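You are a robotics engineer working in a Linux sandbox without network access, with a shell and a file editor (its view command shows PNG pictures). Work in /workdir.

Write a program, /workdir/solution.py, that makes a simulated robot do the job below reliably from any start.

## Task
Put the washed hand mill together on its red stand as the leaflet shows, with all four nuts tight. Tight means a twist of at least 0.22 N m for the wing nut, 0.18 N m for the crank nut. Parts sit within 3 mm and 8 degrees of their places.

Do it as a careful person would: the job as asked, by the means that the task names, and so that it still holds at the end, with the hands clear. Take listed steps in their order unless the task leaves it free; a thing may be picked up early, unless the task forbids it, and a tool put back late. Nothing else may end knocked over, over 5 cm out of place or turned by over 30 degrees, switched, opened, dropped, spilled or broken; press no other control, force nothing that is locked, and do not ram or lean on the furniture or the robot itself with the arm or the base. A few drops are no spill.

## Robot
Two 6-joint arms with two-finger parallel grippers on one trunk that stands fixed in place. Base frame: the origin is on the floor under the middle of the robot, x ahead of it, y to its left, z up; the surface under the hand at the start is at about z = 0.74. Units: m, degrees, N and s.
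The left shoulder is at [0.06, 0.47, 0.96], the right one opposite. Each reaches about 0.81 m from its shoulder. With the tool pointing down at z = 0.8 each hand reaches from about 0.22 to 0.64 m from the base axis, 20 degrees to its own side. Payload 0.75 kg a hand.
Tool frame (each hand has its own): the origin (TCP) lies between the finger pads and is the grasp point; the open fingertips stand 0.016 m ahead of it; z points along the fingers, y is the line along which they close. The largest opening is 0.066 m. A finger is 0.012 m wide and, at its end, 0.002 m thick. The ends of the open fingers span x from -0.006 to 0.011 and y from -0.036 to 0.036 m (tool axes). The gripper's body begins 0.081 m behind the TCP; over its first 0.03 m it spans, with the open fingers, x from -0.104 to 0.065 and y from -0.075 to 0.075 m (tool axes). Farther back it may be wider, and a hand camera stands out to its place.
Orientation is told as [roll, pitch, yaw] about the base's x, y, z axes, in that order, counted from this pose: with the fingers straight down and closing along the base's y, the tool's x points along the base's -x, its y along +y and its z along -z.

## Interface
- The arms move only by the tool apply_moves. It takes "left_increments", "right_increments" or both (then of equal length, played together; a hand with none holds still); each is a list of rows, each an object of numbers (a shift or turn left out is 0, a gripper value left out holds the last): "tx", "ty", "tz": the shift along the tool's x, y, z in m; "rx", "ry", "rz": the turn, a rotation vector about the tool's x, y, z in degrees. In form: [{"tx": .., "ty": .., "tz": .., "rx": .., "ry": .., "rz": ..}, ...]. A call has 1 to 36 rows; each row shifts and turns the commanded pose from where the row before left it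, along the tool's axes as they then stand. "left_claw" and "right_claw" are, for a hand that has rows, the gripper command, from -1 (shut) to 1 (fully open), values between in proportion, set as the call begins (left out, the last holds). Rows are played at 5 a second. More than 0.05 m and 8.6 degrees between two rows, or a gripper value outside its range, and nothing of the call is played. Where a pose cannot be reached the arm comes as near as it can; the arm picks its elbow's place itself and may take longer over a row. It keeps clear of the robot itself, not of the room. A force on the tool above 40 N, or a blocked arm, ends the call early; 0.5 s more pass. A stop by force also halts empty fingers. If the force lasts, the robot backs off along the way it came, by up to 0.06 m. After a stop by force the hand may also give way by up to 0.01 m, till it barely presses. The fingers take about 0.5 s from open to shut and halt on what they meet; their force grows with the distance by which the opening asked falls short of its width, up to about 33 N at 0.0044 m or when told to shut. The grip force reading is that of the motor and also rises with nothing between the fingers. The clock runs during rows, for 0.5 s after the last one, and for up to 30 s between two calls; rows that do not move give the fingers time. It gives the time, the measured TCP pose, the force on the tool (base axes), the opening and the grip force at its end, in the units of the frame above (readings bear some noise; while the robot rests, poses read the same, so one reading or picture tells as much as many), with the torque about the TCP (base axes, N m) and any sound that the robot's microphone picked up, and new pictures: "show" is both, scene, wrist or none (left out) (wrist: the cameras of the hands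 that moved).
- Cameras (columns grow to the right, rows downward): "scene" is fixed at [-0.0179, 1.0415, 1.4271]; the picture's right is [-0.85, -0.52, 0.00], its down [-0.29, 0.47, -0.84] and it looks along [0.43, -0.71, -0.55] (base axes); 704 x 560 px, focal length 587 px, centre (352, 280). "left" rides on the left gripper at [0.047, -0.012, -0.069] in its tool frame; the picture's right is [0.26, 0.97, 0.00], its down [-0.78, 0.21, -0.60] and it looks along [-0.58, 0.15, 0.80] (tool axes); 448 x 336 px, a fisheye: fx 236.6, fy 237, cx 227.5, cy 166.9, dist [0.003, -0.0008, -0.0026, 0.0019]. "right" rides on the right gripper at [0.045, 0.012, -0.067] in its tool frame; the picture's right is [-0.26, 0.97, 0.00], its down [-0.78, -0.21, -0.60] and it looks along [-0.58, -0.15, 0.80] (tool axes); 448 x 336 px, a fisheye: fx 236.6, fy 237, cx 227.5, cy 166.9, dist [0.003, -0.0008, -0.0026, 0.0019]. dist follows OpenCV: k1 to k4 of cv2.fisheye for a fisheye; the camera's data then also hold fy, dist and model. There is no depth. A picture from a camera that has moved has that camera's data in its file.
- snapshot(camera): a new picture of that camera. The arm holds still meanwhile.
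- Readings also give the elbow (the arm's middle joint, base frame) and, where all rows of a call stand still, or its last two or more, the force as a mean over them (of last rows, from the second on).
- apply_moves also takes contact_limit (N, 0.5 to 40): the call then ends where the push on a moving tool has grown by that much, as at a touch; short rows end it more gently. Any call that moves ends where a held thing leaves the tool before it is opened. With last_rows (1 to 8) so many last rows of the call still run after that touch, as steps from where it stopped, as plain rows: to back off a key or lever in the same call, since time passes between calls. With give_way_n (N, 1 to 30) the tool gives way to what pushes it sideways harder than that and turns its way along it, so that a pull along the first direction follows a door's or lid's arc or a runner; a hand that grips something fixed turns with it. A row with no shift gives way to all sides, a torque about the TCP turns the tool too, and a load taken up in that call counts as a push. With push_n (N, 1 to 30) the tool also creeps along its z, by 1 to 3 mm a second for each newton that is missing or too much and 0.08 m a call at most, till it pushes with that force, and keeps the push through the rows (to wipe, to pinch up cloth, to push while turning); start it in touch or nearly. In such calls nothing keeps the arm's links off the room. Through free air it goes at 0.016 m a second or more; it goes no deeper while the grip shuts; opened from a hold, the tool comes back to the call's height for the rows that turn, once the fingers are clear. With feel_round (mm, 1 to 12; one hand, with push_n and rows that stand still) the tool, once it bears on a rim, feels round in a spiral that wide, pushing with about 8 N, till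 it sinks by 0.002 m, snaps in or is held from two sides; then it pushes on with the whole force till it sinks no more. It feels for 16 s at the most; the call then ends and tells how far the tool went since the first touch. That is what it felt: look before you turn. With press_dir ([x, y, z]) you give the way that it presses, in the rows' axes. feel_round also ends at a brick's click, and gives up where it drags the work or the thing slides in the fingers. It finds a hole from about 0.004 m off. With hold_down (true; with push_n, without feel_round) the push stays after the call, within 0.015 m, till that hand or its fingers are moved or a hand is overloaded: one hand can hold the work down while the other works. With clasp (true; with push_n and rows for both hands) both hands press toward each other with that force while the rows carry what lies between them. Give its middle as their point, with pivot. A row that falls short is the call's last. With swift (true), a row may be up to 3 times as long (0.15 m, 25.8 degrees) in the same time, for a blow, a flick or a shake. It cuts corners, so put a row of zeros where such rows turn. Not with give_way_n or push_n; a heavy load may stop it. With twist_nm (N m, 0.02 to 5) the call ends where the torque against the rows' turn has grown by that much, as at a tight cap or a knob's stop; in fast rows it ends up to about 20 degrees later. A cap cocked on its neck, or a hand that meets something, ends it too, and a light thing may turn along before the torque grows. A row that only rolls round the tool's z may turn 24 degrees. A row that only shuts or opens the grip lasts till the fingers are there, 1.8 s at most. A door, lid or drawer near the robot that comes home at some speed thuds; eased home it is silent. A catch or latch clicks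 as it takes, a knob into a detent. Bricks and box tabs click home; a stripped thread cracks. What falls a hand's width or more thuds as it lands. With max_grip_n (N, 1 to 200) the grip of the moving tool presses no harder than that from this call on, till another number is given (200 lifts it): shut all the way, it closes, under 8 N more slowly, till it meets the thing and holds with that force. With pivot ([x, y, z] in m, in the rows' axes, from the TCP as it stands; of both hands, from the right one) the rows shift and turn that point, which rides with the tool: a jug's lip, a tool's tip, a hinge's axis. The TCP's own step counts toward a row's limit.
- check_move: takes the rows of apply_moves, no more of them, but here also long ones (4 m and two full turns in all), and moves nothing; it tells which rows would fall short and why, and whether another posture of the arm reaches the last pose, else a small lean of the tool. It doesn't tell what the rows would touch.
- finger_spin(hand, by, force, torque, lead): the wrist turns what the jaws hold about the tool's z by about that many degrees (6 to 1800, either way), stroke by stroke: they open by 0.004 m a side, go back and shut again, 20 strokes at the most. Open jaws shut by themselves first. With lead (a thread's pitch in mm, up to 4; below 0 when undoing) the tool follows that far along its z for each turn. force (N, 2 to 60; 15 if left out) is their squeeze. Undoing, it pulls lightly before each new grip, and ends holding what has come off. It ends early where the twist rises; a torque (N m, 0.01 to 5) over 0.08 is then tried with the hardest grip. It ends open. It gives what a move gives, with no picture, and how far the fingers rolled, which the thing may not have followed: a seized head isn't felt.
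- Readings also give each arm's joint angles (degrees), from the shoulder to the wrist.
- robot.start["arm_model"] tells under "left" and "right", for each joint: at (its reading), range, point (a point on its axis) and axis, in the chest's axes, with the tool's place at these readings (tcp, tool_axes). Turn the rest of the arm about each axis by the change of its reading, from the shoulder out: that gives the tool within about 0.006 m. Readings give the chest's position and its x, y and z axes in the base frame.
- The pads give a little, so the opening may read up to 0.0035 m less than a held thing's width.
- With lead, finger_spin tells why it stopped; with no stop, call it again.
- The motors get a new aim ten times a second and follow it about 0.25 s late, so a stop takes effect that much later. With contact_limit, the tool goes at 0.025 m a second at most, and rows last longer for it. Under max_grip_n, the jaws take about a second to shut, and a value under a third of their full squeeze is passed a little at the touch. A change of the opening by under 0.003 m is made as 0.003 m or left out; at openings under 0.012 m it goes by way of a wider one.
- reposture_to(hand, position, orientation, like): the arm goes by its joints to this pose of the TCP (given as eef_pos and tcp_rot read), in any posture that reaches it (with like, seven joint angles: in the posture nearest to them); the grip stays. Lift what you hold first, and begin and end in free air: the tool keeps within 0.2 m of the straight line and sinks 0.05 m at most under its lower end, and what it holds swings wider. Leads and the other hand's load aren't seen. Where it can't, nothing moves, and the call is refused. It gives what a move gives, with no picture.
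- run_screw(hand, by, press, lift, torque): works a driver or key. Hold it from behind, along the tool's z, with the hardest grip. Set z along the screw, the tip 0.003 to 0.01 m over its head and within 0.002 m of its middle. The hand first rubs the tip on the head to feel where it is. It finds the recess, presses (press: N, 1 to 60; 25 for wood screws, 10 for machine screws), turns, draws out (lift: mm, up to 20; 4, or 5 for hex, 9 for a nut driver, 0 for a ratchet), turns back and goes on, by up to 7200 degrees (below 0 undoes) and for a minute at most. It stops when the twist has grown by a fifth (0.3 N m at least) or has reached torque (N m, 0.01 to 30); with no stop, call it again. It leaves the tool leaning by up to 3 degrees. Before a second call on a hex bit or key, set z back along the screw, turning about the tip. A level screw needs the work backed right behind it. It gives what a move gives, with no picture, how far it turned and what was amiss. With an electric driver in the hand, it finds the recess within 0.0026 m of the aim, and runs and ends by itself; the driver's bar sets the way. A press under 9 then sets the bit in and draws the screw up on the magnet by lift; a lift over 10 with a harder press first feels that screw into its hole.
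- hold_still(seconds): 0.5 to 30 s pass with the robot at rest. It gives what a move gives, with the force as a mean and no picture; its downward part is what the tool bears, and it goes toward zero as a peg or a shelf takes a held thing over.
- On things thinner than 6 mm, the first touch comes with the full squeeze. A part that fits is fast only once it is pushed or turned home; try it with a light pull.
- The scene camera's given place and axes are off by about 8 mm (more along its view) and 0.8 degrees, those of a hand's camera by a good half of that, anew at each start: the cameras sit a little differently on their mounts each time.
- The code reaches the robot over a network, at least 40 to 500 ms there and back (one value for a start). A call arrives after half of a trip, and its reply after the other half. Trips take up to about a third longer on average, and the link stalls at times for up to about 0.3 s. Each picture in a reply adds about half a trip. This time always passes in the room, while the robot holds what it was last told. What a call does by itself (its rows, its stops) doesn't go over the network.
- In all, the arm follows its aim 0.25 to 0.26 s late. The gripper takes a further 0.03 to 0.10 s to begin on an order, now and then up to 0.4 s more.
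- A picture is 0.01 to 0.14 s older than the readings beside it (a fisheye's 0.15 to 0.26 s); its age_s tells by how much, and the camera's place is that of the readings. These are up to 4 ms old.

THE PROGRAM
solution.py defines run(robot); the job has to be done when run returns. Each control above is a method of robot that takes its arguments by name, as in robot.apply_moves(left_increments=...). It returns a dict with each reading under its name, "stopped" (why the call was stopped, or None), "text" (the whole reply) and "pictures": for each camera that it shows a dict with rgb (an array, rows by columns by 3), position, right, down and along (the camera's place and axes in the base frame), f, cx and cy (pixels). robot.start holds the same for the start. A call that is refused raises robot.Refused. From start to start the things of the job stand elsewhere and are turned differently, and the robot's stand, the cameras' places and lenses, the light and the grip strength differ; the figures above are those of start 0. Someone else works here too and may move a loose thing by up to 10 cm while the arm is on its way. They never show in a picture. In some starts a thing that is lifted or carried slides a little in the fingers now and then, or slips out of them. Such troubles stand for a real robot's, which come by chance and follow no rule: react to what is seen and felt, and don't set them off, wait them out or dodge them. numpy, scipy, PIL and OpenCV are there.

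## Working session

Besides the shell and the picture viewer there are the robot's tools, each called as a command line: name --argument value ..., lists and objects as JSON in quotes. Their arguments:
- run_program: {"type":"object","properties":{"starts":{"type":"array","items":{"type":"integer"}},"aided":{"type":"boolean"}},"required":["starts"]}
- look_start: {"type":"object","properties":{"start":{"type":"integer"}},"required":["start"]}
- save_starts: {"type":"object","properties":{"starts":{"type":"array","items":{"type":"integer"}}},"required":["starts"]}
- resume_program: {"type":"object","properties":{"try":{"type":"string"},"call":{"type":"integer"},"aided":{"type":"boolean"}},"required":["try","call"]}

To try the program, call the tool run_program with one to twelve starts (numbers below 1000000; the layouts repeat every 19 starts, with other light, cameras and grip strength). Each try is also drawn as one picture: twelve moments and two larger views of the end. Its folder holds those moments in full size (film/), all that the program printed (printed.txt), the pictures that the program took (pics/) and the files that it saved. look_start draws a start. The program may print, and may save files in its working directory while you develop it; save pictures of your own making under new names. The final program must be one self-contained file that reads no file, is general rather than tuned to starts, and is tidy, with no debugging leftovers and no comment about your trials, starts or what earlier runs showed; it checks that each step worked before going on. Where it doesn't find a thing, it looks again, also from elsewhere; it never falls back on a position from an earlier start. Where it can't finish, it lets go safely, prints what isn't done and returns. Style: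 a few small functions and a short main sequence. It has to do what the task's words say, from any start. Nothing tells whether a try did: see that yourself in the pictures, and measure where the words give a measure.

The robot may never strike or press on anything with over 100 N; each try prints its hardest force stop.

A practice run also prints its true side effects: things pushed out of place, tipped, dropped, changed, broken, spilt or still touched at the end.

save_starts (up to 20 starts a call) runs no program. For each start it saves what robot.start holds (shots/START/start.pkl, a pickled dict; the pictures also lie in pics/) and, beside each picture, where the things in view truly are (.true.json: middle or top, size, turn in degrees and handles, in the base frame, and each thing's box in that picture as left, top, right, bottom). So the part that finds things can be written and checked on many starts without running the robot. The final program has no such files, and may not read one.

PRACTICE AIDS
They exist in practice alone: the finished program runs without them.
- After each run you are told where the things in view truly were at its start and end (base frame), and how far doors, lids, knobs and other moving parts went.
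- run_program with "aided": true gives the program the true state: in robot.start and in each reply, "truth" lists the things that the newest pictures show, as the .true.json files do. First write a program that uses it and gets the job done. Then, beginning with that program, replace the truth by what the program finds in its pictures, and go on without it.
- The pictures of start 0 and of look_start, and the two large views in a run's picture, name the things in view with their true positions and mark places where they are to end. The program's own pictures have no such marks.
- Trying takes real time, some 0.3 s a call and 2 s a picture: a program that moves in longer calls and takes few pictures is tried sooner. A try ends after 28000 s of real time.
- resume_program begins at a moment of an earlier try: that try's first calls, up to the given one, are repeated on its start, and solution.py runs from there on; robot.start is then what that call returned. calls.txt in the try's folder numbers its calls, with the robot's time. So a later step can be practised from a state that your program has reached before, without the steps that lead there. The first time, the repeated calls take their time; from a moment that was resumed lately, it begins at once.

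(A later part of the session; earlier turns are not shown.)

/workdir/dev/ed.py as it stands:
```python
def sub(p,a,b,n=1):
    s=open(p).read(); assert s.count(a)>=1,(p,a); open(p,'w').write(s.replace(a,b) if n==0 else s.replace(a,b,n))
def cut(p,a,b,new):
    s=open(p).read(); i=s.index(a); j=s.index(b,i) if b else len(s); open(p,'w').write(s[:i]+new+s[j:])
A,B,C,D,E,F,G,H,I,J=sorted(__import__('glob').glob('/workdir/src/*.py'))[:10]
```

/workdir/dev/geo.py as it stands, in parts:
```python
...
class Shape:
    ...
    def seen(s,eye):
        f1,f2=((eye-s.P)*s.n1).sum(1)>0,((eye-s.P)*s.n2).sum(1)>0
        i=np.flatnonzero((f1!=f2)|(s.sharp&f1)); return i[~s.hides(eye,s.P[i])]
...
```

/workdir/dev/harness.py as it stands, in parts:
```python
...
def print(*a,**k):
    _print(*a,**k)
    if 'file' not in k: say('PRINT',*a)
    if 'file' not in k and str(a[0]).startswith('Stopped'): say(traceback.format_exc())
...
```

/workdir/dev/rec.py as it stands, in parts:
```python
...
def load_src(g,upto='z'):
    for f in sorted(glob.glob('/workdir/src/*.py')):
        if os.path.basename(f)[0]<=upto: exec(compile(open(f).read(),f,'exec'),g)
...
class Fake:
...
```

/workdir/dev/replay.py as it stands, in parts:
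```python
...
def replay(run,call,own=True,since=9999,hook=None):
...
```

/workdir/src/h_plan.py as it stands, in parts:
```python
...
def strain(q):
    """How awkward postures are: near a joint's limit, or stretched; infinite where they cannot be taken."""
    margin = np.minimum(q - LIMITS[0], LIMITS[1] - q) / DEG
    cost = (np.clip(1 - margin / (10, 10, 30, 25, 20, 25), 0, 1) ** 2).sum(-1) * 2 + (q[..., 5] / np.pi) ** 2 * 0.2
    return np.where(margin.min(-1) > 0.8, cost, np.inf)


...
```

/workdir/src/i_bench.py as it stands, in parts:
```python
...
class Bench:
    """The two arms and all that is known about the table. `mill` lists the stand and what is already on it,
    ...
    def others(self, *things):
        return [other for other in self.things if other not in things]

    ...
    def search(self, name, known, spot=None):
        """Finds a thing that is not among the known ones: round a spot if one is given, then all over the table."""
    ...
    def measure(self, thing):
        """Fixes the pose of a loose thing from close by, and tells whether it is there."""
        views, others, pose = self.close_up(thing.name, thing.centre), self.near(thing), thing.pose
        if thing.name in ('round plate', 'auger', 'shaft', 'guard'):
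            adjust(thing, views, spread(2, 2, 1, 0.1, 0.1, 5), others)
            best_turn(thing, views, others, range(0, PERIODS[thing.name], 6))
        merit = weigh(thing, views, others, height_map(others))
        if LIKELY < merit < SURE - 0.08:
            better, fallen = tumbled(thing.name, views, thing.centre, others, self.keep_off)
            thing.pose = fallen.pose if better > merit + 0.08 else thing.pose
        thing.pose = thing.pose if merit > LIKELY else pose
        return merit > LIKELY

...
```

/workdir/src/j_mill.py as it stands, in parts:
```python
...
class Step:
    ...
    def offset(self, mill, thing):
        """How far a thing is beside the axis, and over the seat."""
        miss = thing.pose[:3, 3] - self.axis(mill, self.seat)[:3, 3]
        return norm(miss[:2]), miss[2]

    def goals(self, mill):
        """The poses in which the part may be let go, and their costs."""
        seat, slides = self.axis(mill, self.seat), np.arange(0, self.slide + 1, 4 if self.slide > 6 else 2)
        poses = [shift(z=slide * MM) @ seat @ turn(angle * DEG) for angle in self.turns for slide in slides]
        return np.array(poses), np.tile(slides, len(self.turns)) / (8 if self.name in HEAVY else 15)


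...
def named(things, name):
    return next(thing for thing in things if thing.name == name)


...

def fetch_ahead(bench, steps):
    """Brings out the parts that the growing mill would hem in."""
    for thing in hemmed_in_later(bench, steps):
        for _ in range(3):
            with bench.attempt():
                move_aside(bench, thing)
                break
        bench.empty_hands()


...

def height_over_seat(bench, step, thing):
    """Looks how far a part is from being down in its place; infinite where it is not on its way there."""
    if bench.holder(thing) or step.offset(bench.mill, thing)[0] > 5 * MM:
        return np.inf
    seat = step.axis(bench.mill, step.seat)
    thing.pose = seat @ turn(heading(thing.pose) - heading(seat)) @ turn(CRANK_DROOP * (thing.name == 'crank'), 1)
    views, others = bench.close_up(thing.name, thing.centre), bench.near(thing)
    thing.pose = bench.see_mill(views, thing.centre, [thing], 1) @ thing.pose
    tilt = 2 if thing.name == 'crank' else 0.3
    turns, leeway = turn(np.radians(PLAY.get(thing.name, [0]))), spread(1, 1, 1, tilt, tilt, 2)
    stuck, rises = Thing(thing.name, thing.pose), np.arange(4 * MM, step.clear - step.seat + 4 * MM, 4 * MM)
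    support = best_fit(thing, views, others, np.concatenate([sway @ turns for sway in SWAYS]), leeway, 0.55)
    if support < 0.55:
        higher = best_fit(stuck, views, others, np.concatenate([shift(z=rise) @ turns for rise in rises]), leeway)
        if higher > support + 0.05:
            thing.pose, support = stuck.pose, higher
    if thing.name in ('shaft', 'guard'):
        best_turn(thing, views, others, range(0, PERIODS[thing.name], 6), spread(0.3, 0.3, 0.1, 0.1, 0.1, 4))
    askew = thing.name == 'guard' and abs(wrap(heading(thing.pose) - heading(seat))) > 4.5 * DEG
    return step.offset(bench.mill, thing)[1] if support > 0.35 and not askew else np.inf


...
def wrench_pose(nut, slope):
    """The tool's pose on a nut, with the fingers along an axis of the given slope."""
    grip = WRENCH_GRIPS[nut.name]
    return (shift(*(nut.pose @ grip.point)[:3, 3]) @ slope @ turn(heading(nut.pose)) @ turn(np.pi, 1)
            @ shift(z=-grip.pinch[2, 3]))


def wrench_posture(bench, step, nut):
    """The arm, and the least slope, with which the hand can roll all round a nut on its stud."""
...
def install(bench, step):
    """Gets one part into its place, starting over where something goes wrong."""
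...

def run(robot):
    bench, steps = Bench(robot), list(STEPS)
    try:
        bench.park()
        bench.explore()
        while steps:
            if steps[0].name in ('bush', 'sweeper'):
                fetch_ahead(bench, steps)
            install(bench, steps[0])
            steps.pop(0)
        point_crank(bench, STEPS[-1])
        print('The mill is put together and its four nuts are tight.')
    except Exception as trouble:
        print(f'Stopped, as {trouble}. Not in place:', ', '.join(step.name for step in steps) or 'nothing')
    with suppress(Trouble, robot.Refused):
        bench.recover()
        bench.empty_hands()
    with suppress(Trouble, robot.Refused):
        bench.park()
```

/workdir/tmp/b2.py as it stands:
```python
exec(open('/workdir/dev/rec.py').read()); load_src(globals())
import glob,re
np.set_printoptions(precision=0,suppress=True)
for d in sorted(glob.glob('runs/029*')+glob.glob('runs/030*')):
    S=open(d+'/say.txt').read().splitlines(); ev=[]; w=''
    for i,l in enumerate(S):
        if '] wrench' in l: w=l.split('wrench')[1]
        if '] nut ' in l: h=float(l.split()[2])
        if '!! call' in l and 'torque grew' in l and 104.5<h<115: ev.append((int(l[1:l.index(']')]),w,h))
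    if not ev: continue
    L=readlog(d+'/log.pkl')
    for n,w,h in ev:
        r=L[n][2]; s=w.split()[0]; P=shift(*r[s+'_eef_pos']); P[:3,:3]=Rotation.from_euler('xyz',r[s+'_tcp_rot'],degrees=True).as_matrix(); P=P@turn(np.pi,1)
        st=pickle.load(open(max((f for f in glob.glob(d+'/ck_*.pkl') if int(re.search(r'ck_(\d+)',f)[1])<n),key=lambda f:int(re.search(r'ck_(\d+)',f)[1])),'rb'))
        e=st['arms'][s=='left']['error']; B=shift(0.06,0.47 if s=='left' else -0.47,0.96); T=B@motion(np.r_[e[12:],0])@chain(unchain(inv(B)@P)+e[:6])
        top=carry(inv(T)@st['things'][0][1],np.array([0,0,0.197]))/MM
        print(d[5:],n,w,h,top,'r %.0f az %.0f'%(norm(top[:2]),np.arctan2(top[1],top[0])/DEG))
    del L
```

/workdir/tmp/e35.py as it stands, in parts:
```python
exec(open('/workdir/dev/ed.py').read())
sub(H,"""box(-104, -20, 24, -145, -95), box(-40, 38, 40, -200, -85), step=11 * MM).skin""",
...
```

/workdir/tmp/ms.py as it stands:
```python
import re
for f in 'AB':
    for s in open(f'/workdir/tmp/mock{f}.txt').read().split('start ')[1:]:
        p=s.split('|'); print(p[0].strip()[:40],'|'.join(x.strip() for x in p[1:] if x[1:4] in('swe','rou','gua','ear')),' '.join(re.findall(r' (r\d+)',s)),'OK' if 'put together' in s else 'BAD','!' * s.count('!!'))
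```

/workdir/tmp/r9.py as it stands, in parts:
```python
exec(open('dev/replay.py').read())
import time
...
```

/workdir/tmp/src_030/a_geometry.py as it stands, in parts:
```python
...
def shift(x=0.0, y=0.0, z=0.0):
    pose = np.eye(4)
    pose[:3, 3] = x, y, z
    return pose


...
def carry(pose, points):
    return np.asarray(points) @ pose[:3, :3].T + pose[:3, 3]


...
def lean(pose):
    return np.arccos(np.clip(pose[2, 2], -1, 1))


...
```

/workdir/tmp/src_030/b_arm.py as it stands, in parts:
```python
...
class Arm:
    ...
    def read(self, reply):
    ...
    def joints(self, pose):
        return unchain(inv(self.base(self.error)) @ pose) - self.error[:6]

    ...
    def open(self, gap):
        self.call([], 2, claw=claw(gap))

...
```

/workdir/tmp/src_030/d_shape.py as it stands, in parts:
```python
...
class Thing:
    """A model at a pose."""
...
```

```bash
cd /workdir; cat tmp/mockA.txt tmp/mockB.txt | cut -c1-400 | head -40; ps aux | grep mock | head
```

```text
start 0: | bus L0.4 t8/8 d4 | sha L1.4 t24/24 d0 | swe L5.0 t48/48 d0 | rou L1.8 t32/32 d0 | aug L0.7 t16/16 d0 | gua L1.6 t16/16 d12 | spa f(spa R1.3 g0) L0.4 t8/8 d4 | spa L1.0 t24/24 d0 | spa L0.0 t0/0 d0 | ear L1.2 t24/24 d0 | buf L0.2 t0/0 d0 | buf f(buf R1.1 g0) L0.2 t0/0 d0 | buf L2.0 t32/32 d4 | win f(win R4.0 g1) L0.5 t0/0 d0 r155 wl1 | win f(win L5.3 g1) L0.4 t8/8 d0 r130 wl1 | win f(win
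    calls 868 pics 288 rows 7478 84s rss 168
start 1: | bus L1.0 t16/16 d4 | sha L0.6 t16/16 d0 | swe L6.8 t44/44 d0 | rou L2.1 t32/32 d0 | aug L2.5 t32/32 d0 | gua L1.6 t16/16 d12 | spa L0.1 t8/8 d0 | spa L0.1 t0/0 d0 | spa L0.0 t0/0 d0 | ear L1.2 t16/16 d0 | buf L0.3 t0/0 d4 | buf L0.3 t0/0 d4 | buf f(buf R0.9 g0) L0.4 t8/8 d4 | win f(win R5.4 g1) L0.5 t0/0 d0 r160 wl1 | win f(win L8.7 g2) f(win L4.2 g1) L0.5 t0/0 d0 r150 wl2 | win f(win L
    calls 844 pics 282 rows 7010 92s rss 174
start 2: | bus L0.7 t16/16 d2 | sha L0.8 t16/16 d0 | swe f(swe R5.1 g0) L2.8 t32/32 d12 | rou L1.9 t32/32 d0 | aug L0.7 t16/16 d0 | gua L1.6 t16/16 d12 | spa L0.0 t0/0 d0 | spa L0.1 t8/8 d0 | spa L0.0 t0/0 d0 | ear L1.3 t24/24 d0 | buf L0.3 t0/0 d4 | buf L0.7 t16/16 d0 | buf f(buf R0.8 g0) L0.3 t0/0 d4 | win f(win L5.3 g1) L0.4 t8/8 d0 r180 wl1 | win f(win R5.0 g1) L0.4 t0/0 d0 r150 wl2 | win f(wi
    calls 851 pics 282 rows 7311 88s rss 179
start 3: | bus L4.1 t11/64 d6 | sha L0.1 t8/8 d0 | swe L2.9 t32/32 d12 | rou L1.9 t32/32 d0 | aug L0.8 t16/16 d0 | gua L1.7 t16/16 d12 | spa L0.0 t0/0 d0 | spa L0.1 t0/0 d0 | spa L0.1 t8/8 d0 | ear L1.3 t24/24 d0 | buf L0.3 t0/0 d4 | buf L0.7 t16/16 d2 | buf f(buf R2.8 g0) L0.4 t8/8 d4 | win f(win L5.2 g1) L0.4 t8/8 d0 r175 wl2 | win f(win L4.4 g1) L0.4 t8/8 d0 r130 wl2 | win f(win L9.9 g2) f(win 
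    calls 848 pics 282 rows 7040 106s rss 179
start 4: f(cra L4.8 g1) | bus f(bus R3.8 g0) L0.4 t0/0 d4 | sha L2.6 g1 t32/32 d0 | swe L2.7 t32/32 d12 | rou L1.7 t32/32 d0 | aug f(aug R1.4 g1) L0.7 t16/16 d0 | gua L1.6 t16/16 d12 | spa L0.3 t0/0 d0 | spa L1.0 t24/24 d0 | spa R1.4 t24/24 d0 | ear L1.3 t24/24 d0 | buf f(buf R0.9 g0) L0.4 t8/8 d4 | buf f(buf R3.4 g0) L0.4 t8/8 d2 | buf R1.5 t24/24 d4 | win f(win L4.5 g1) L0.5 t8/8 d0 r75 wl1 | wi
    calls 909 pics 300 rows 7778 92s rss 183
start 5: | bus L0.8 t8/8 d4 | sha L2.6 g1 t32/32 d0 | swe L2.7 t32/32 d12 | rou L1.8 t32/32 d0 | aug f(aug R4.3 g0) L0.7 t16/16 d0 | gua L1.6 t16/16 d12 | spa L0.4 t0/0 d0 | spa f(spa R0.5 g0) L0.1 t8/8 d0 | spa R1.4 t24/24 d0 | ear L1.2 t16/16 d0 | buf L3.4 t40/40 d4 | buf L0.3 t0/0 d4 | buf R1.6 t24/24 d4 | win f(win L5.4 g1) L0.5 t8/8 d0 r40 wl1 | win f(win L7.1 g1) f(win L4.1 g1) L0.4 t8/8 d0 
    calls 906 pics 300 rows 7683 86s rss 183
start 9: | bus R0.5 t8/8 d4 | sha R0.3 t8/8 d0 | swe R5.7 t40/40 d16 | rou L1.8 t32/32 d0 | aug R0.8 t16/16 d0 | gua L2.2 t24/24 d12 | spa R2.1 t24/24 d0 | spa R0.8 t16/16 d0 | spa R0.1 t8/8 d0 | ear L1.7 t32/32 d0 | buf R1.7 t16/16 d2 | buf R0.9 t16/16 d2 | buf R0.7 t16/16 d2 | win f(win L7.3 g1) R2.6 t24/24 d0 r15 wr22 | win f(win L8.1 g2) f(win L5.1 g1) R0.9 t16/16 d0 r45 wl2 | win f(win R7.2 g
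    calls 837 pics 276 rows 7461 102s rss 173
start 10: | bus L2.3 t32/32 d4 | sha L0.6 t16/16 d0 | swe L2.8 t32/32 d12 | rou L1.9 t32/32 d0 | aug f(aug R1.8 g0) L0.7 t16/16 d0 | gua L1.7 t16/16 d12 | spa L0.0 t0/0 d0 | spa f(spa R1.3 g0) L0.4 t16/16 d0 | spa f(spa R1.3 g0) L0.5 t16/16 d0 | ear L1.3 t24/24 d0 | buf L2.5 t32/32 d4 | buf L0.7 t16/16 d2 | buf f(buf R0.9 g0) L0.4 t8/8 d4 | win f(win L6.0 g1) L0.5 t8/8 d0 r170 wl2 | win f(win L7.1
    calls 906 pics 300 rows 7657 100s rss 173
start 11: | bus f(bus R2.2 g0) L0.3 t0/0 d4 | sha L0.7 t16/16 d0 | swe L2.8 t32/32 d12 | rou L1.8 t32/32 d0 | aug L0.7 t16/16 d0 | gua L1.6 t16/16 d12 | spa L2.4 t32/32 d0 | spa L0.1 t0/0 d0 | spa L0.0 t0/0 d0 | ear L1.2 t16/16 d0 | buf L0.7 t16/16 d4 | buf L0.3 t0/0 d4 | buf L0.7 t16/16 d4 | win f(win L6.0 g1) L0.4 t0/0 d0 r150 wl2 | win f(win L8.8 g2) f(win L4.2 g1) L0.5 t0/0 d0 r150 wl2 | win f
    calls 879 pics 294 rows 7360 90s rss 174
start 12: | bus L0.4 t8/8 d4 | sha L0.6 t16/16 d0 | swe f(swe R4.2 g0) L2.7 t32/32 d12 | rou L1.8 t32/32 d0 | aug L0.7 t16/16 d0 | gua L1.7 t16/16 d12 | spa L0.5 t16/16 d0 | spa L0.0 t0/0 d0 | spa L0.1 t0/0 d0 | ear L1.3 t24/24 d0 | buf f(buf R1.5 g0) L0.7 t16/16 d4 | buf f(buf R1.3 g0) L0.6 t8/8 d2 | buf L0.3 t0/0 d4 | win f(win L8.1 g2) f(win L5.6 g1) L0.4 t8/8 d0 r175 wl2 | win f(win L5.4 g1) L
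    calls 889 pics 294 rows 7452 104s rss 175
start 13: f(cra L2.0 g0) | bus f(bus R1.1 g0) L0.3 t0/0 d4 | sha L2.2 g1 t32/32 d0 | swe L2.6 t32/32 d12 | rou L1.9 t32/32 d0 | aug f(aug R2.9 g0) L0.7 t16/16 d0 | gua L1.7 t16/16 d12 | spa f(spa R0.7 g0) L0.2 t0/0 d0 | spa L0.1 t0/0 d0 | spa L0.2 t8/8 d0 | ear L1.2 t24/24 d0 | buf f(buf R0.9 g0) L0.4 t8/8 d4 | buf f(buf R0.9 g0) L0.4 t8/8 d2 | buf R1.4 t24/24 d4 | win f(win L7.2 g1) L0.5 t0/0 d0 
    calls 924 pics 306 rows 7980 95s rss 180
start 14: | bus f(bus R2.1 g0) L0.3 t0/0 d4 | sha L2.3 g1 t32/32 d0 | swe f(swe L5.5 g1) L2.7 t32/32 d12 | rou L1.8 t32/32 d0 | aug L0.7 t16/16 d0 | gua L1.7 t16/16 d12 | spa L0.2 t0/0 d0 | spa L1.9 t32/32 d0 | spa R5.9 t44/44 d0 | ear L1.2 t16/16 d0 | buf L1.1 t16/16 d4 | buf L0.3 t0/0 d4 | buf R1.6 t24/24 d4 | win f(win L4.8 g1) L0.5 t8/8 d0 r95 wl1 | win f(win L6.9 g1) L0.4 t8/8 d0 r130 wl2 | w
    calls 857 pics 282 rows 7537 86s rss 184
agent     6610  0.0  0.0   4320  2664 ?        S    01:15   0:00 grep mock
```

```bash
cd /workdir && sleep 200; OMP_NUM_THREADS=1 python3 tmp/b2.py; python3 tmp/ms.py;  grep -o " w[rl][0-9]*\|^start [0-9]*" tmp/mockA.txt tmp/mockB.txt -h | tr -d '\n' | sed 's/start/;/g'
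```

```text
029_start186 480  left tilt 3 108.5 [-17. -74. -72.] r 76 az -103
030_start196 531  left tilt 3 108.7 [-14. -76. -71.] r 77 az -101
030_start196 570  left tilt 3 105.4 [-21. -73. -74.] r 76 az -106
030_start201 693  left tilt 0 105.8 [-72.  39. -71.] r 82 az 152
030_start201 710  left tilt 0 104.9 [-49. -65. -69.] r 81 az -127
030_start201 833  left tilt 0 107.5 [ 61.  56. -70.] r 83 az 43
030_start201 856  left tilt 0 107.7 [-68.  46. -68.] r 82 az 146
030_start201 871  left tilt 0 107.1 [-46.  69. -70.] r 83 az 124
030_start201 887  left tilt 0 107.0 [-17.  81. -69.] r 83 az 102
030_start201 902  left tilt 0 106.5 [ 12.  83. -70.] r 84 az 82
030_start201 918  left tilt 0 106.6 [ 35.  75. -71.] r 83 az 65
030_start201 934  left tilt 0 106.5 [ 55.  63. -67.] r 84 az 49
030_start201 948  left tilt 0 106.2 [ 64.  54. -70.] r 84 az 40
0: swe L5.0 t48/48 d0|rou L1.8 t32/32 d0|gua L1.6 t16/16 d12|ear L1.2 t24/24 d0 r155 r130 r145 r310 OK 
1: swe L6.8 t44/44 d0|rou L2.1 t32/32 d0|gua L1.6 t16/16 d12|ear L1.2 t16/16 d0 r160 r150 r155 r310 OK 
2: swe f(swe R5.1 g0) L2.8 t32/32 d12|rou L1.9 t32/32 d0|gua L1.6 t16/16 d12|ear L1.3 t24/24 d0 r180 r150 r150 r305 OK 
3: swe L2.9 t32/32 d12|rou L1.9 t32/32 d0|gua L1.7 t16/16 d12|ear L1.3 t24/24 d0 r175 r130 r145 r310 OK 
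4: f(cra L4.8 g1) swe L2.7 t32/32 d12|rou L1.7 t32/32 d0|gua L1.6 t16/16 d12|ear L1.3 t24/24 d0 r75 r130 r150 r315 OK 
5: swe L2.7 t32/32 d12|rou L1.8 t32/32 d0|gua L1.6 t16/16 d12|ear L1.2 t16/16 d0 r40 r130 r150 r315 OK 
6: f(spa L6.1 g1) f(win L8.7 g2) swe L2.7 t32/32 d12|rou L1.8 t32/32 d0|gua L1.7 t16/16 d12|ear L1.2 t16/16 d0 r40 r150 r160 r310 OK 
7: swe L2.7 t32/32 d12|rou L1.9 t32/32 d0|gua L1.7 t16/16 d12|ear L1.2 t24/24 d0 r175 r130 r145 r310 OK 
9: swe R5.7 t40/40 d16|rou L1.8 t32/32 d0|gua L2.2 t24/24 d12|ear L1.7 t32/32 d0 r15 r45 r170 r135 OK 
10: swe L2.8 t32/32 d12|rou L1.9 t32/32 d0|gua L1.7 t16/16 d12|ear L1.3 t24/24 d0 r170 r130 r160 r310 OK 
11: swe L2.8 t32/32 d12|rou L1.8 t32/32 d0|gua L1.6 t16/16 d12|ear L1.2 t16/16 d0 r150 r150 r165 r310 OK 
12: swe f(swe R4.2 g0) L2.7 t32/32 d12|rou L1.8 t32/32 d0|gua L1.7 t16/16 d12|ear L1.3 t24/24 d0 r175 r150 r165 r310 OK 
13: f(cra L2.0 g0) swe L2.6 t32/32 d12|rou L1.9 t32/32 d0|gua L1.7 t16/16 d12|ear L1.2 t24/24 d0 r160 r150 r170 r310 OK 
14: swe f(swe L5.5 g1) L2.7 t32/32 d12|rou L1.8 t32/32 d0|gua L1.7 t16/16 d12|ear L1.2 t16/16 d0 r95 r130 r175 r310 OK 
15: swe L2.7 t32/32 d12|rou L1.8 t32/32 d0|gua L1.8 t16/16 d12|ear L1.2 t24/24 d0 r40 r130 r150 r310 OK 
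16: swe f(swe R5.9 g0) L2.9 t32/32 d12|rou L1.9 t32/32 d0|gua L1.7 t16/16 d12|ear L1.2 t24/24 d0 r155 r150 r170 r310 OK 
; 0 wl1 wl1 wl2 wl0 wl0; 1 wl1 wl2 wl2 wl0 wl0; 2 wl1 wl2 wl2 wl0 wl0; 3 wl2 wl2 wl1 wl0 wl0; 4 wl1 wl2 wl2 wl0 wl0; 5 wl1 wl2 wl2 wl0 wl0; 6 wl3 wl1 wl2 wl0 wl0; 7 wl2 wl1 wl2 wl0 wl0; 9 wr22 wl2 wr2 wr8 wr8; 10 wl2 wl2 wl2 wl0 wl0; 11 wl2 wl2 wl2 wl0 wl0; 12 wl2 wl2 wl2 wl0 wl0; 13 wl2 wl2 wl2 wl0 wl0; 14 wl1 wl2 wl1 wl0 wl0; 15 wl4 wl2 wl2 wl0 wl0; 16 wl2 wl2 wl1 wl0 wl0
```

```bash
cd /workdir && cat > tmp/w7.py <<'E'
exec(open('/workdir/dev/rec.py').read()); load_src(globals())
np.set_printoptions(precision=1,suppress=True)
for N in map(int,sys.argv[1:]):
    b=Bench(Fake(pickle.load(open(f'/workdir/shots/{N}/start.pkl','rb'))))
    F,b.keep_off=pickle.load(open(f'/workdir/tmp/found{N}.pkl','rb'))
    for dx in (0,0.006):
        b.mill=[Thing('stand',shift(dx)@F[0][1])]; b.things=b.mill
        for s in STEPS:
            t=Thing(s.name,s.goals(b.mill)[0][0])
            if s.name=='wing nut':
                arm,slope=wrench_posture(b,s,t); T=wrench_pose(t,slope); top=carry(inv(T)@b.mill[0].pose,0.197*UP)/MM
                print(N,dx,b.mill[0].pose[:2,3]/MM,s.post,arm.side,'tilt %.0f'%(lean(slope)/DEG),'r %.1f z %.0f'%(norm(top[:2]),top[2]),arm.joints(shift(z=0.014)@T)[:5]/DEG,'strain %.1f'%strain(arm.joints(shift(z=0.014)@T)*(1-ROLL)))
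                if N!=9: break
            b.mill.append(t)
print(LIMITS/DEG)
E
OMP_NUM_THREADS=1 python3 tmp/w7.py 6 15 17 5 9
```

```text
6 0 [504.  212.6] 0 left tilt 3 r 83.1 z -71 [-25.   57.2  31.9  -3.   90.5] strain 1.0
6 0.006 [510.  212.6] 0 left tilt 8 r 82.9 z -72 [-23.2  55.1  36.2  -7.5  85.8] strain 0.6
15 0 [502.2 208.3] 0 left tilt 4 r 82.7 z -72 [-25.2  56.4  33.6  -3.9  89. ] strain 0.8
15 0.006 [508.2 208.3] 0 left tilt 6 r 82.3 z -72 [-24.4  56.8  33.   -5.6  87.9] strain 0.9
17 0 [497.3 214.4] 0 left tilt 2 r 83.5 z -71 [-25.4  55.5  35.1  -1.9  89.9] strain 0.7
17 0.006 [503.3 214.4] 0 left tilt 5 r 83.2 z -71 [-24.1  54.9  36.4  -4.9  87.5] strain 0.6
5 0 [454.7 160.2] 0 left tilt 1 r 82.6 z -72 [-32.6  50.8  44.3  -1.   85. ] strain 0.2
5 0.006 [460.7 160.2] 0 left tilt 1 r 82.6 z -72 [-32.3  52.6  40.8  -1.   86.6] strain 0.3
9 0 [452.7 -41.5] 0 right tilt 22 r 84.7 z -70 [36.9 56.8 35.5 16.7 73. ] strain 0.7
9 0 [452.7 -41.5] 120 left tilt 2 r 84.8 z -70 [-51.3  46.9  51.5  -0.   79.6] strain 0.0
9 0 [452.7 -41.5] 240 right tilt 2 r 84.4 z -70 [45.9 32.9 77.  -0.9 68.3] strain 0.0
9 0.006 [458.7 -41.5] 0 right tilt 24 r 85.5 z -69 [36.  57.  35.7 18.6 71.6] strain 0.7
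9 0.006 [458.7 -41.5] 120 left tilt 2 r 84.8 z -70 [-50.8  48.   49.4  -0.   80.5] strain 0.0
9 0.006 [458.7 -41.5] 240 right tilt 2 r 84.1 z -70 [45.5 33.8 75.4 -1.2 69.1] strain 0.0
[[-100.   -60.    23.  -110.     8.  -170. ]
 [ 100.    69.5  165.   110.   121.   170. ]]
```

```bash
cd /workdir && cat > tmp/e36.py <<'E'
exec(open('/workdir/dev/ed.py').read())
sub(J,'''def run(robot):''','''def confirm(bench, step):
    """Looks again at a part that is already on the mill, and puts it back if it has come off."""
    alike = [thing for thing in bench.mill if thing.name == step.name]
    bench.mill.remove(min(alike, key=lambda thing: step.offset(bench.mill, thing)))
    install(bench, step)


def run(robot):''')
sub(J,'''                fetch_ahead(bench, steps)
            install''','''                fetch_ahead(bench, steps)
            if steps[0].name == 'wing nut':
                confirm(bench, named([step for step in STEPS if step.post == steps[0].post], 'buffer'))
            install''')
E
python3 tmp/e36.py
grep -n "does not go\|cannot be taken" runs/030*/say.txt | grep PRINT | cut -c1-150; grep -n "== install crank\|== install hopper" runs/030_start196/say.txt; cat dev/seg.sh
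```

```text
runs/030_start194/say.txt:705:[740] PRINT Starting over, as the wing nut cannot be taken as it lies.
runs/030_start196/say.txt:1141:[1061] PRINT Starting over, as the crank does not go into its place.
runs/030_start204/say.txt:284:[396] PRINT Starting over, as the sweeper cannot be taken as it lies.
runs/030_start204/say.txt:289:[400] PRINT Starting over, as the sweeper cannot be taken as it lies.
runs/030_start204/say.txt:294:[404] PRINT Starting over, as the sweeper cannot be taken as it lies.
runs/030_start204/say.txt:299:[408] PRINT Starting over, as the sweeper cannot be taken as it lies.
runs/030_start204/say.txt:304:[412] PRINT Starting over, as the sweeper cannot be taken as it lies.
runs/030_start204/say.txt:309:[416] PRINT Starting over, as the sweeper cannot be taken as it lies.
runs/030_start205/say.txt:494:[456] PRINT Starting over, as the eared plate does not go into its place.
runs/030_start208/say.txt:195:[158] PRINT Starting over, as the bush does not go into its place.
892:[882] == install hopper 
916:[906] == install crank 
1235:[1130] == install crank nut 
#!/bin/bash
# seg.sh RUN FROM TO [width]
awk -v a=$2 -v b=$3 '{n=substr($1,2)+0} n>=a&&n<=b' runs/$1/say.txt | sed 's/   */ /g; s/true-est/te/' | cut -c1-${4:-120}
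```

```bash
cd /workdir && bash dev/seg.sh 030_start196 906 975 130; echo ...; bash dev/seg.sh 030_start196 1050 1130 130 | grep -v "glide lower.*\[.* [0-9.]*\] miss\|see_mill\|peck" | tail -60
```

```text
[906] fit see_mill wing nut 2 sup 0.59 [0.0 0.2 -0.3 -0.0 0.0 0.1]
[906] seated 0.7 hopper [0.5 0.7] sup 0.69 te [-4.2 -3.3 0.4] tilt 0 z 128
[906] == install crank 
[909] fit measure crank 2 sup 0.70 [0.0 -0.0 0.0 0.0 0.0 0.0]
[909] ferry crank (539,-177,22 l0) R0.9 g0 t8/8 -> (400,-10,22 l0)
[911] fit take crank 1 sup 0.65 [0.6 -0.5 -0.0 -0.0 0.0 -0.3]
[912] glide settle [0.6 0.1 -3.9] miss [0.4 -0.5 -0.4] 0.2deg F [-1.4 -1.1 0.3]
[913] glide take [-0.4 0.5 -10.1] miss [0.5 -0.8 -0.5] 0.2deg F [0.0 -0.5 1.4]
[914] shut 25.2 of 26.0 True
[915] load crank sup 0.60/0.62 [0.1 0.3 0.2 -0.0 -0.1 -0.6] gap 25.2 te [-5.4 -1.3 0.3] tilt 0 z 30
[916] glide withdraw [0.0 0.0 30.0] miss [0.5 0.6 -0.6] 0.2deg F [1.0 1.3 -2.4]
[917] load crank sup 0.69/0.69 [-0.1 -0.1 0.1 0.0 -0.1 0.0] gap 25.2 te [-5.8 -0.6 0.8] tilt 0 z 60
[919] load crank sup 0.59/0.63 [0.1 0.0 0.0 0.0 -0.1 -0.3] gap 25.2 te [-4.3 -2.2 -0.1] tilt 0 z 55
[920] glide set_down [-1.6 0.7 -21.4] miss [0.9 -0.8 -1.5] 0.1deg F [-0.1 0.8 0.7]
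[921] glide set_down [-0.9 0.8 -4.0] miss [0.9 -0.8 1.8] 0.2deg F [-2.0 -2.7 6.4]
[923] glide withdraw [0.0 0.0 30.0] miss [0.9 1.4 1.4] 0.3deg F [0.5 0.5 -2.8]
[925] fit measure crank 2 sup 0.65 [-0.1 0.0 -0.0 0.0 -0.0 0.0]
[925] ready crank (401,-11,23 l0) L0.0 g0 t0/0 slide 0
[928] fit take crank 1 sup 0.66 [0.6 0.4 -0.0 -0.0 -0.1 0.2]
[929] glide settle [2.4 1.4 -8.6] miss [-0.2 0.1 -0.5] 0.1deg F [0.6 -0.6 0.3]
[930] glide take [0.2 -0.1 -10.0] miss [0.2 -0.8 -0.2] 0.2deg F [-1.9 1.7 1.2]
[931] glide settle [-0.2 0.8 -1.3] miss [0.5 -1.5 0.6] 0.4deg F [1.7 -1.3 4.1]
[932] glide settle [-0.5 1.5 -0.6] miss [0.1 0.2 0.7] 0.1deg F [-0.6 0.6 1.3]
[933] shut 24.4 of 26.0 True
[934] load crank sup 0.62/0.65 [0.5 0.3 0.2 -0.1 -0.1 0.5] gap 24.4 te [-5.2 -1.7 -0.9] tilt 0 z 30
[935] glide withdraw [0.0 0.0 30.0] miss [-0.0 0.1 -1.4] 0.0deg F [0.9 -1.4 -2.7]
[936] load crank sup 0.66/0.66 [-0.1 0.0 0.0 -0.0 -0.1 -0.1] gap 24.4 te [-5.3 -1.6 -0.5] tilt 0 z 59
[938] glide lower [-0.2 -0.7 -4.5] miss [0.5 1.3 -2.0] 0.3deg F [-0.9 -0.1 -0.5]
[938] peck
[939] load crank sup 0.58/0.59 [0.3 0.0 -0.1 -0.0 -0.1 0.1] gap 24.4 te [-4.6 -2.8 0.1] tilt 1 z 229
[939] fit see_mill hopper 1 sup 0.61 [0.5 -0.3 -0.1 -0.0 0.0 -0.1]
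[939] fit look_down shaft 1 sup 0.49 [0.4 0.7 0.0 -0.0 0.0 -0.1]
[940] glide lower [0.8 -1.3 -0.7] miss [0.8 0.1 -1.0] 0.2deg F [-2.9 2.1 -1.8]
[941] glide lower [-0.8 -0.1 -6.0] miss [0.2 -0.1 1.6] 0.0deg F [4.4 -1.4 0.2]
[942] glide lower [-0.2 0.1 -4.1] miss [-0.4 0.1 1.8] 0.1deg F [1.3 -0.2 -0.4]
[943] glide lower [0.4 -0.1 -1.8] miss [-0.4 0.1 1.8] 0.1deg F [1.8 -1.4 -0.9]
[943] peck
[944] load crank sup 0.57/0.58 [-0.0 -0.0 0.0 -0.0 0.1 0.0] gap 24.4 te [-4.2 -2.6 -0.5] tilt 1 z 220
[944] fit see_mill hopper 1 sup 0.62 [-0.1 -0.1 -0.0 -0.0 0.0 -0.1]
[944] fit look_down shaft 1 sup 0.49 [-0.1 0.1 0.0 -0.0 -0.0 -0.3]
[945] glide lower [0.2 -0.0 -4.3] miss [0.6 0.1 2.2] 0.2deg F [4.5 -2.8 -0.5]
[946] glide lower [-0.6 -0.0 -9.2] miss [0.7 -1.2 2.0] 0.2deg F [-0.1 0.3 11.1]
[947] glide lower [-0.7 1.2 -4.5] miss [0.4 -0.8 4.3] 0.5deg F [2.7 -2.4 2.8]
[948] glide lower [-0.3 0.8 7.7] miss [-1.0 -0.4 -3.7] 0.1deg F [-3.0 1.3 -2.6]
[948] peck
[949] load crank sup 0.59/0.61 [-0.0 0.0 -0.0 -0.0 0.1 -0.1] gap 24.4 te [-4.4 -3.2 -0.0] tilt 1 z 215
[949] fit see_mill hopper 1 sup 0.61 [0.1 -0.0 -0.0 -0.0 0.0 -0.1]
[949] fit look_down shaft 1 sup 0.44 [-0.0 0.2 0.0 -0.0 0.0 -0.1]
[950] glide lower [1.3 0.4 1.2] miss [-1.2 -0.3 -1.1] 0.1deg F [-1.9 1.2 -2.0]
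[951] glide lower [1.2 0.3 -5.9] miss [-0.4 -0.3 1.9] 0.2deg F [-0.4 -0.1 6.8]
[952] glide lower [0.4 0.3 -4.4] miss [0.1 -0.5 4.3] 0.3deg F [-0.1 0.0 10.0]
[953] glide lower [-0.1 0.5 7.7] miss [0.2 -0.7 -1.6] 0.2deg F [-1.6 0.5 -3.4]
[953] peck
[954] load crank sup 0.59/0.60 [0.1 -0.0 0.0 0.0 0.1 0.0] gap 24.4 te [-4.6 -2.8 -0.2] tilt 1 z 217
[954] fit see_mill hopper 1 sup 0.61 [0.0 0.0 -0.1 -0.0 0.0 -0.1]
[954] fit look_down shaft 1 sup 0.46 [-0.0 0.3 0.0 -0.0 0.0 -0.1]
[955] glide lower [-0.1 0.3 -0.9] miss [-1.3 -0.8 -2.8] 0.6deg F [-2.7 1.4 -1.9]
[956] glide lower [1.3 0.8 -4.2] miss [1.2 -1.2 3.9] 0.4deg F [3.5 -1.7 1.0]
[957] glide lower [-1.2 1.6 5.6] miss [0.3 -0.4 2.0] 0.1deg F [0.9 -0.1 -2.9]
[957] peck
[958] load crank sup 0.57/0.58 [-0.0 0.0 -0.0 0.0 -0.1 -0.0] gap 24.4 te [-3.9 -3.0 -0.8] tilt 1 z 220
[958] fit see_mill hopper 1 sup 0.61 [-0.1 -0.2 -0.0 -0.0 0.0 -0.1]
[958] fit look_down shaft 1 sup 0.44 [0.3 0.3 0.0 -0.0 0.0 -0.4]
[959] glide lower [0.2 0.5 -4.6] miss [0.0 0.4 -0.8] 0.2deg F [-1.0 0.6 -1.3]
[960] glide lower [-0.1 -0.4 -6.2] miss [-0.3 -0.7 2.1] 0.1deg F [-0.3 -0.1 3.0]
[961] glide lower [-0.0 0.2 -4.6] miss [1.6 -1.1 4.7] 0.5deg F [0.7 -1.4 11.0]
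[962] glide lower [-1.6 1.0 7.3] miss [0.6 -0.6 1.2] 0.4deg F [2.4 -1.6 -2.1]
[962] peck
[963] load crank sup 0.59/0.60 [0.0 -0.0 0.0 0.0 0.1 -0.1] gap 24.4 te [-4.4 -3.4 -1.0] tilt 1 z 219
[963] fit see_mill hopper 1 sup 0.60 [0.2 0.1 -0.0 -0.0 0.0 -0.0]
[963] fit look_down shaft 1 sup 0.45 [0.1 0.3 0.0 -0.0 0.0 -0.5]
[964] glide lower [-1.2 0.7 -3.7] miss [0.2 -0.1 2.4] 0.4deg F [3.2 -1.1 -1.5]
[965] glide lower [-0.2 0.1 -9.4] miss [0.1 -0.1 1.9] 0.3deg F [-0.9 -0.6 4.6]
[966] glide lower [0.6 0.2 -4.4] miss [-0.5 -0.2 4.4] 0.3deg F [-2.1 1.8 7.0]
[967] glide lower [0.5 0.2 7.6] miss [0.0 -0.3 -2.0] 0.2deg F [-4.3 1.2 -1.8]
[967] peck
[968] load crank sup 0.57/0.58 [0.0 0.0 0.0 -0.0 0.0 0.0] gap 24.4 te [-4.1 -3.6 -0.7] tilt 2 z 216
[968] fit see_mill hopper 1 sup 0.61 [-0.1 -0.0 -0.0 -0.0 0.0 -0.0]
[968] fit look_down shaft 1 sup 0.43 [0.1 0.3 0.0 -0.0 0.0 -0.3]
[969] glide lower [0.6 -0.1 -0.5] miss [0.1 -0.7 2.3] 0.2deg F [4.9 -2.2 -0.7]
[970] glide lower [-0.1 0.7 -9.3] miss [0.6 -0.5 2.0] 0.1deg F [-2.3 2.8 4.1]
[971] glide lower [-1.3 0.9 -4.5] miss [0.0 -0.9 4.5] 0.6deg F [1.0 -0.2 1.3]
[972] glide lower [-0.0 0.9 7.5] miss [0.2 -0.4 -1.1] 0.3deg F [-3.4 1.5 -2.2]
[972] peck
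[973] load crank sup 0.58/0.59 [-0.1 0.0 0.0 0.0 -0.0 -0.0] gap 24.4 te [-4.1 -3.1 -0.6] tilt 1 z 217
[973] fit see_mill hopper 1 sup 0.61 [0.1 0.0 0.1 -0.0 0.0 -0.0]
[973] fit look_down shaft 1 sup 0.45 [0.1 0.3 0.0 -0.0 0.0 -0.5]
[974] glide lower [-0.3 1.4 -1.4] miss [-0.3 0.5 -0.7] 0.6deg F [-2.5 0.8 -2.0]
[975] glide lower [0.3 -0.5 -6.3] miss [-0.4 -1.0 2.2] 0.1deg F [4.8 -3.5 -0.4]
...
[1068] glide set_down [0.1 -1.3 -7.0] miss [0.6 1.1 2.4] 0.3deg F [-2.2 0.8 1.6]
[1070] glide withdraw [0.0 0.0 30.0] miss [-0.0 -0.0 2.1] 0.1deg F [-0.2 0.6 -1.1]
[1072] fit measure crank 2 sup 0.67 [-0.0 0.0 0.0 0.0 -0.0 0.0]
[1072] ready crank (541,451,23 l0) L0.0 g0 t0/0 slide 0
[1074] fit take crank 1 sup 0.67 [-0.0 -0.2 -0.1 0.1 -0.1 -0.4]
[1075] glide settle [-0.1 1.7 -6.0] miss [-0.1 0.6 -1.8] 0.1deg F [-2.2 -0.2 1.9]
[1076] glide take [0.1 -0.6 -8.7] miss [-0.8 0.7 -0.7] 0.3deg F [-0.1 -0.1 0.2]
[1077] shut 24.4 of 26.0 True
[1078] load crank sup 0.57/0.66 [-0.0 0.3 0.4 -0.0 -0.1 0.9] gap 24.4 te [-3.8 -3.1 -0.4] tilt 0 z 30
[1079] glide withdraw [0.0 0.0 30.0] miss [0.9 0.5 -2.0] 0.3deg F [1.1 -0.3 -3.7]
[1080] load crank sup 0.54/0.65 [-0.1 0.0 0.1 -0.0 -0.1 -0.0] gap 24.4 te [-3.8 -2.6 -0.4] tilt 0 z 58
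[1082] glide lower [0.9 0.8 -5.3] miss [-1.0 -0.2 0.5] 0.2deg F [2.0 0.1 -0.9]
[1083] load crank sup 0.50/0.61 [0.1 0.0 -0.1 -0.0 -0.0 -0.0] gap 24.4 te [-4.2 -3.1 -0.3] tilt 1 z 231
[1083] fit look_down shaft 1 sup 0.42 [0.1 -0.1 0.0 0.0 0.0 -0.1]
[1084] glide lower [0.9 -0.2 -3.1] miss [-0.5 0.1 -1.4] 0.1deg F [1.6 0.5 0.3]
[1085] glide lower [0.5 -0.1 -5.6] miss [0.5 -0.4 0.7] 0.2deg F [-0.6 -0.3 -0.1]
[1086] glide lower [-0.5 0.4 -3.2] miss [-0.0 -0.0 -0.1] 0.1deg F [0.6 -0.3 -0.3]
[1087] load crank sup 0.49/0.58 [-0.0 -0.0 0.1 -0.0 0.2 0.0] gap 24.4 te [-4.2 -2.7 -0.5] tilt 0 z 218
[1087] fit look_down shaft 1 sup 0.46 [-0.0 -0.0 0.0 0.0 0.0 -0.4]
[1088] glide lower [0.0 0.0 -2.3] miss [-0.3 -0.2 0.8] 0.2deg F [5.4 -2.3 0.1]
[1089] glide lower [0.3 0.2 -7.8] miss [0.4 -0.3 2.4] 0.1deg F [0.4 0.6 3.8]
[1090] glide lower [-0.4 0.3 -4.9] miss [1.0 -0.9 5.1] 0.5deg F [2.0 -1.3 11.0]
[1092] load crank sup 0.53/0.62 [-0.0 0.0 0.0 0.0 0.0 0.0] gap 24.4 te [-5.0 -2.9 -0.9] tilt 0 z 216
[1092] fit look_down shaft 1 sup 0.44 [0.1 -0.0 0.0 0.0 0.0 -0.3]
[1093] glide lower [-0.5 0.7 -0.6] miss [-1.1 0.1 -0.2] 0.3deg F [-0.1 -0.1 -0.5]
[1094] glide lower [1.0 -0.1 -6.8] miss [-0.8 -0.1 2.1] 0.2deg F [-2.4 0.7 2.6]
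[1095] glide lower [0.8 0.1 -4.6] miss [-0.3 -0.5 4.8] 0.2deg F [-1.4 1.4 9.3]
[1097] load crank sup 0.54/0.63 [-0.0 0.0 -0.0 0.0 0.0 -0.0] gap 24.4 te [-4.2 -2.6 -0.9] tilt 1 z 218
[1097] fit look_down shaft 1 sup 0.51 [0.0 0.0 0.0 -0.0 0.0 -0.2]
[1098] glide lower [0.2 0.4 -2.4] miss [-0.2 0.0 -0.6] 0.2deg F [-0.4 -0.1 -0.1]
[1099] glide lower [0.1 -0.0 -6.4] miss [-0.4 0.1 2.3] 0.3deg F [2.9 -1.9 5.6]
[1100] glide lower [0.3 0.3 -4.8] miss [-0.2 -0.5 4.6] 0.5deg F [-3.2 1.5 8.1]
[1102] load crank sup 0.50/0.61 [0.0 -0.0 -0.1 -0.0 -0.0 0.0] gap 24.4 te [-4.2 -2.8 -1.2] tilt 1 z 218
[1102] fit look_down shaft 1 sup 0.47 [-0.0 0.1 0.0 -0.0 0.0 -0.3]
[1103] glide lower [0.1 0.2 -2.9] miss [-0.1 0.2 -1.5] 0.2deg F [-2.1 1.5 -1.1]
[1104] glide lower [0.1 -0.2 -5.5] miss [0.1 -0.3 2.8] 0.1deg F [0.8 -1.6 1.0]
[1105] glide lower [-0.4 -0.1 -5.3] miss [1.3 -1.0 4.9] 0.5deg F [-0.2 0.6 10.0]
[1107] load crank sup 0.53/0.62 [-0.0 0.0 0.0 -0.0 0.0 0.0] gap 24.4 te [-4.2 -3.1 -1.2] tilt 1 z 218
[1107] fit look_down shaft 1 sup 0.52 [0.0 0.1 0.0 -0.0 0.0 -0.4]
[1108] glide lower [-0.7 0.5 -3.3] miss [1.2 -0.4 3.0] 0.3deg F [5.0 -1.5 0.1]
[1109] glide lower [-1.2 0.5 -10.0] miss [0.1 -0.4 2.3] 0.2deg F [-0.2 0.4 6.2]
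[1110] glide lower [0.6 0.6 -4.8] miss [0.5 -0.7 4.8] 0.4deg F [0.5 -1.4 11.5]
[1112] load crank sup 0.54/0.62 [-0.1 -0.0 0.0 0.0 -0.0 0.0] gap 24.4 te [-4.9 -3.3 -1.0] tilt 1 z 215
[1112] fit look_down shaft 1 sup 0.39 [-0.1 0.1 0.0 -0.0 -0.0 -0.2]
[1114] glide lower [-0.1 -0.8 -6.9] miss [0.5 -0.5 2.2] 0.3deg F [1.7 -0.5 9.5]
[1115] glide lower [-1.2 1.0 -4.7] miss [-0.1 -0.5 4.9] 0.6deg F [1.0 -0.3 1.1]
[1117] load crank sup 0.54/0.62 [0.1 0.0 -0.0 0.0 0.0 -0.0] gap 24.4 te [-4.5 -3.4 -0.8] tilt 1 z 218
[1117] fit look_down shaft 1 sup 0.46 [0.1 0.1 0.0 -0.0 0.0 -0.2]
[1118] glide lower [-0.4 1.2 -2.4] miss [-0.0 -1.0 0.8] 0.2deg F [2.4 -2.1 0.0]
[1119] glide lower [-0.0 1.0 -7.8] miss [0.7 -1.4 2.4] 0.2deg F [1.3 -0.7 10.2]
[1120] glide lower [-0.4 0.5 -4.9] miss [0.2 -0.4 3.7] 0.2deg F [-0.3 -0.7 6.1]
[1122] load crank sup 0.56/0.64 [-0.0 0.1 -0.0 -0.0 0.1 -0.0] gap 24.4 te [-4.1 -2.8 -0.6] tilt 1 z 219
[1122] fit look_down shaft 1 sup 0.48 [-0.0 0.0 0.0 0.0 0.0 -0.1]
[1123] glide lower [-0.4 -0.8 -3.4] miss [0.5 -0.4 0.8] 0.2deg F [0.8 -1.3 0.8]
[1124] glide lower [-0.5 0.4 -7.8] miss [-0.3 0.5 2.1] 0.1deg F [4.6 -2.2 0.8]
[1125] glide lower [0.8 0.5 -4.6] miss [-0.2 -0.4 2.8] 0.1deg F [-0.9 0.3 3.7]
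[1126] glide put_on [0.2 0.4 -7.8] miss [-0.1 -0.5 3.3] 0.4deg F [0.3 -0.3 6.4]
[1128] glide withdraw [0.0 0.0 33.0] miss [0.2 0.5 1.5] 0.3deg F [1.5 0.1 -1.9]
[1130] seated 1.3 crank [1.2 1.3] sup 0.58 te [-3.6 -2.3 3.6] tilt 6 z 198
[1130] == install crank nut 
```

```bash
cd /workdir && cat > tmp/r10.py <<'E'
exec(open('dev/replay.py').read())
def hook(g,r,b):
    wrap,heading=g['wrap'],g['heading']; seen=[0]
    def err(t,arm):
        T=[x for x in arm.reply.get('truth') or [] if 'shaft' in x['name']]
        return (T[0]['yaw']-heading(t.pose)*57.3+30)%60-30 if T and 'yaw' in T[0] else np.nan
    def scan(tag,views,others):
        t=g['named'](b.mill,'shaft'); u=g['Thing'](t.name,t.pose); L=g['spread'](.4,.4,.1,.1,.1,3)
        S=[g['fit']([g['Thing']('shaft',t.pose@g['turn'](a/57.3))],views,t.pose,L,others,4)[1] for a in range(0,60,6)]
        g['best_turn'](u,views,others,range(0,60,6),L)
        print(tag,'%.0f>%.0f (%.2f %.2f %.2f)'%(err(t,views[-1].arm),err(u,views[-1].arm),S[0],max(S),min(S)),end=' ')
    cu=g['Bench'].close_up; h=g['height_over_seat']; sl=g['Bench'].see_load; ld=g['look_down']
    def CU(b,*a): b.seen=cu(b,*a); return b.seen
    def SL(b,*a): b.v=sl(b,*a); return b.v
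    def H(b,s,t):
        x=h(b,s,t)
        if x<1 and t.name=='hopper': scan('hop',b.seen,b.others(g['named'](b.mill,'shaft')))
        if x<1 and t.name=='crank': print('pecks',seen[0]); raise Stop
        return x
    def LD(b,a,s,*x):
        ld(b,a,s,*x)
        if s.name=='crank':
            seen[0]+=1
            if seen[0] in(1,2,3): scan('ld',[b.v],b.others(g['named'](b.mill,'shaft')))
    g['Bench'].close_up=CU; g['Bench'].see_load=SL; g['height_over_seat']=H; g['look_down']=LD
for d in sorted(glob.glob('runs/'+sys.argv[1]+'*')):
    m=re.search(r'\[(\d+)\] == install hopper',open(d+'/say.txt').read())
    if m: print(d[-3:],end=' '); replay(d[5:],int(m[1])+270,since=int(m[1]),hook=hook)
E
export OMP_NUM_THREADS=1; (python3 tmp/r10.py 029 > tmp/oA.txt 2>&1 &  python3 tmp/r10.py 030 > tmp/oB.txt 2>&1; wait); cat tmp/oA.txt tmp/oB.txt | cut -c1-200; python3 tmp/ms.py | grep -c OK
```

```text
173 hop -0>-23 (0.48 0.49 0.44) ld -1>20 (0.38 0.42 0.35) ld -2>17 (0.39 0.41 0.36) pecks 2
174 hop -1>-2 (0.54 0.55 0.46) ld -1>-2 (0.69 0.69 0.61) ld -1>-25 (0.57 0.64 0.53) pecks 2
176 hop -2>-4 (0.44 0.46 0.39) ld -1>-11 (0.43 0.43 0.26) ld -1>-25 (0.36 0.37 0.30) pecks 2
179 hop -0>-12 (0.47 0.47 0.41) ld 1>3 (0.36 0.37 0.28) ld 3>-9 (0.32 0.33 0.22) pecks 2
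181 hop -4>10 (0.48 0.48 0.43) ld -5>3 (0.47 0.48 0.39) ld -5>-13 (0.40 0.43 0.36) pecks 2
184 hop -0>14 (0.47 0.48 0.43) ld -1>29 (0.31 0.39 0.28) ld -1>29 (0.29 0.35 0.26) pecks 2
188 hop 1>8 (0.52 0.52 0.44) ld 0>-11 (0.43 0.48 0.39) ld -0>20 (0.38 0.41 0.35) pecks 2
189 hop -1>-3 (0.49 0.50 0.45) ld -1>-29 (0.43 0.52 0.40) ld -0>28 (0.41 0.44 0.37) pecks 2
190 hop -1>5 (0.49 0.49 0.45) ld 0>-24 (0.44 0.50 0.37) ld -1>25 (0.36 0.41 0.31) pecks 2
191 hop -2>9 (0.49 0.53 0.45) ld -2>-5 (0.45 0.51 0.43) ld -1>0 (0.51 0.51 0.38) pecks 2
194 hop 0>5 (0.49 0.50 0.47) ld 1>10 (0.46 0.48 0.37) ld 1>11 (0.46 0.49 0.35) pecks 2
196 hop 12>5 (0.52 0.53 0.49) ld 12>6 (0.47 0.49 0.45) ld 12>6 (0.50 0.52 0.49) ld 12>3 (0.44 0.54 0.44) pecks 34
197 hop -1>8 (0.52 0.52 0.42) ld -1>8 (0.45 0.45 0.38) ld -1>8 (0.51 0.59 0.42) pecks 2
199 hop -6>14 (0.40 0.41 0.39) ld -6>15 (0.36 0.42 0.31) ld -6>13 (0.32 0.39 0.28) pecks 2
202 hop 2>-2 (0.44 0.45 0.41) ld 2>-19 (0.29 0.47 0.29) ld 2>-27 (0.41 0.41 0.36) pecks 2
205 hop -1>-23 (0.49 0.53 0.47) ld -2>-15 (0.37 0.38 0.35) ld -3>-20 (0.31 0.36 0.31) pecks 2
206 hop -1>-6 (0.49 0.50 0.48) ld -0>9 (0.52 0.54 0.46) ld -0>14 (0.42 0.51 0.39) pecks 2
208 hop -2>1 (0.49 0.49 0.43) ld -2>5 (0.55 0.60 0.45) ld -2>8 (0.45 0.57 0.41) pecks 2
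19
```

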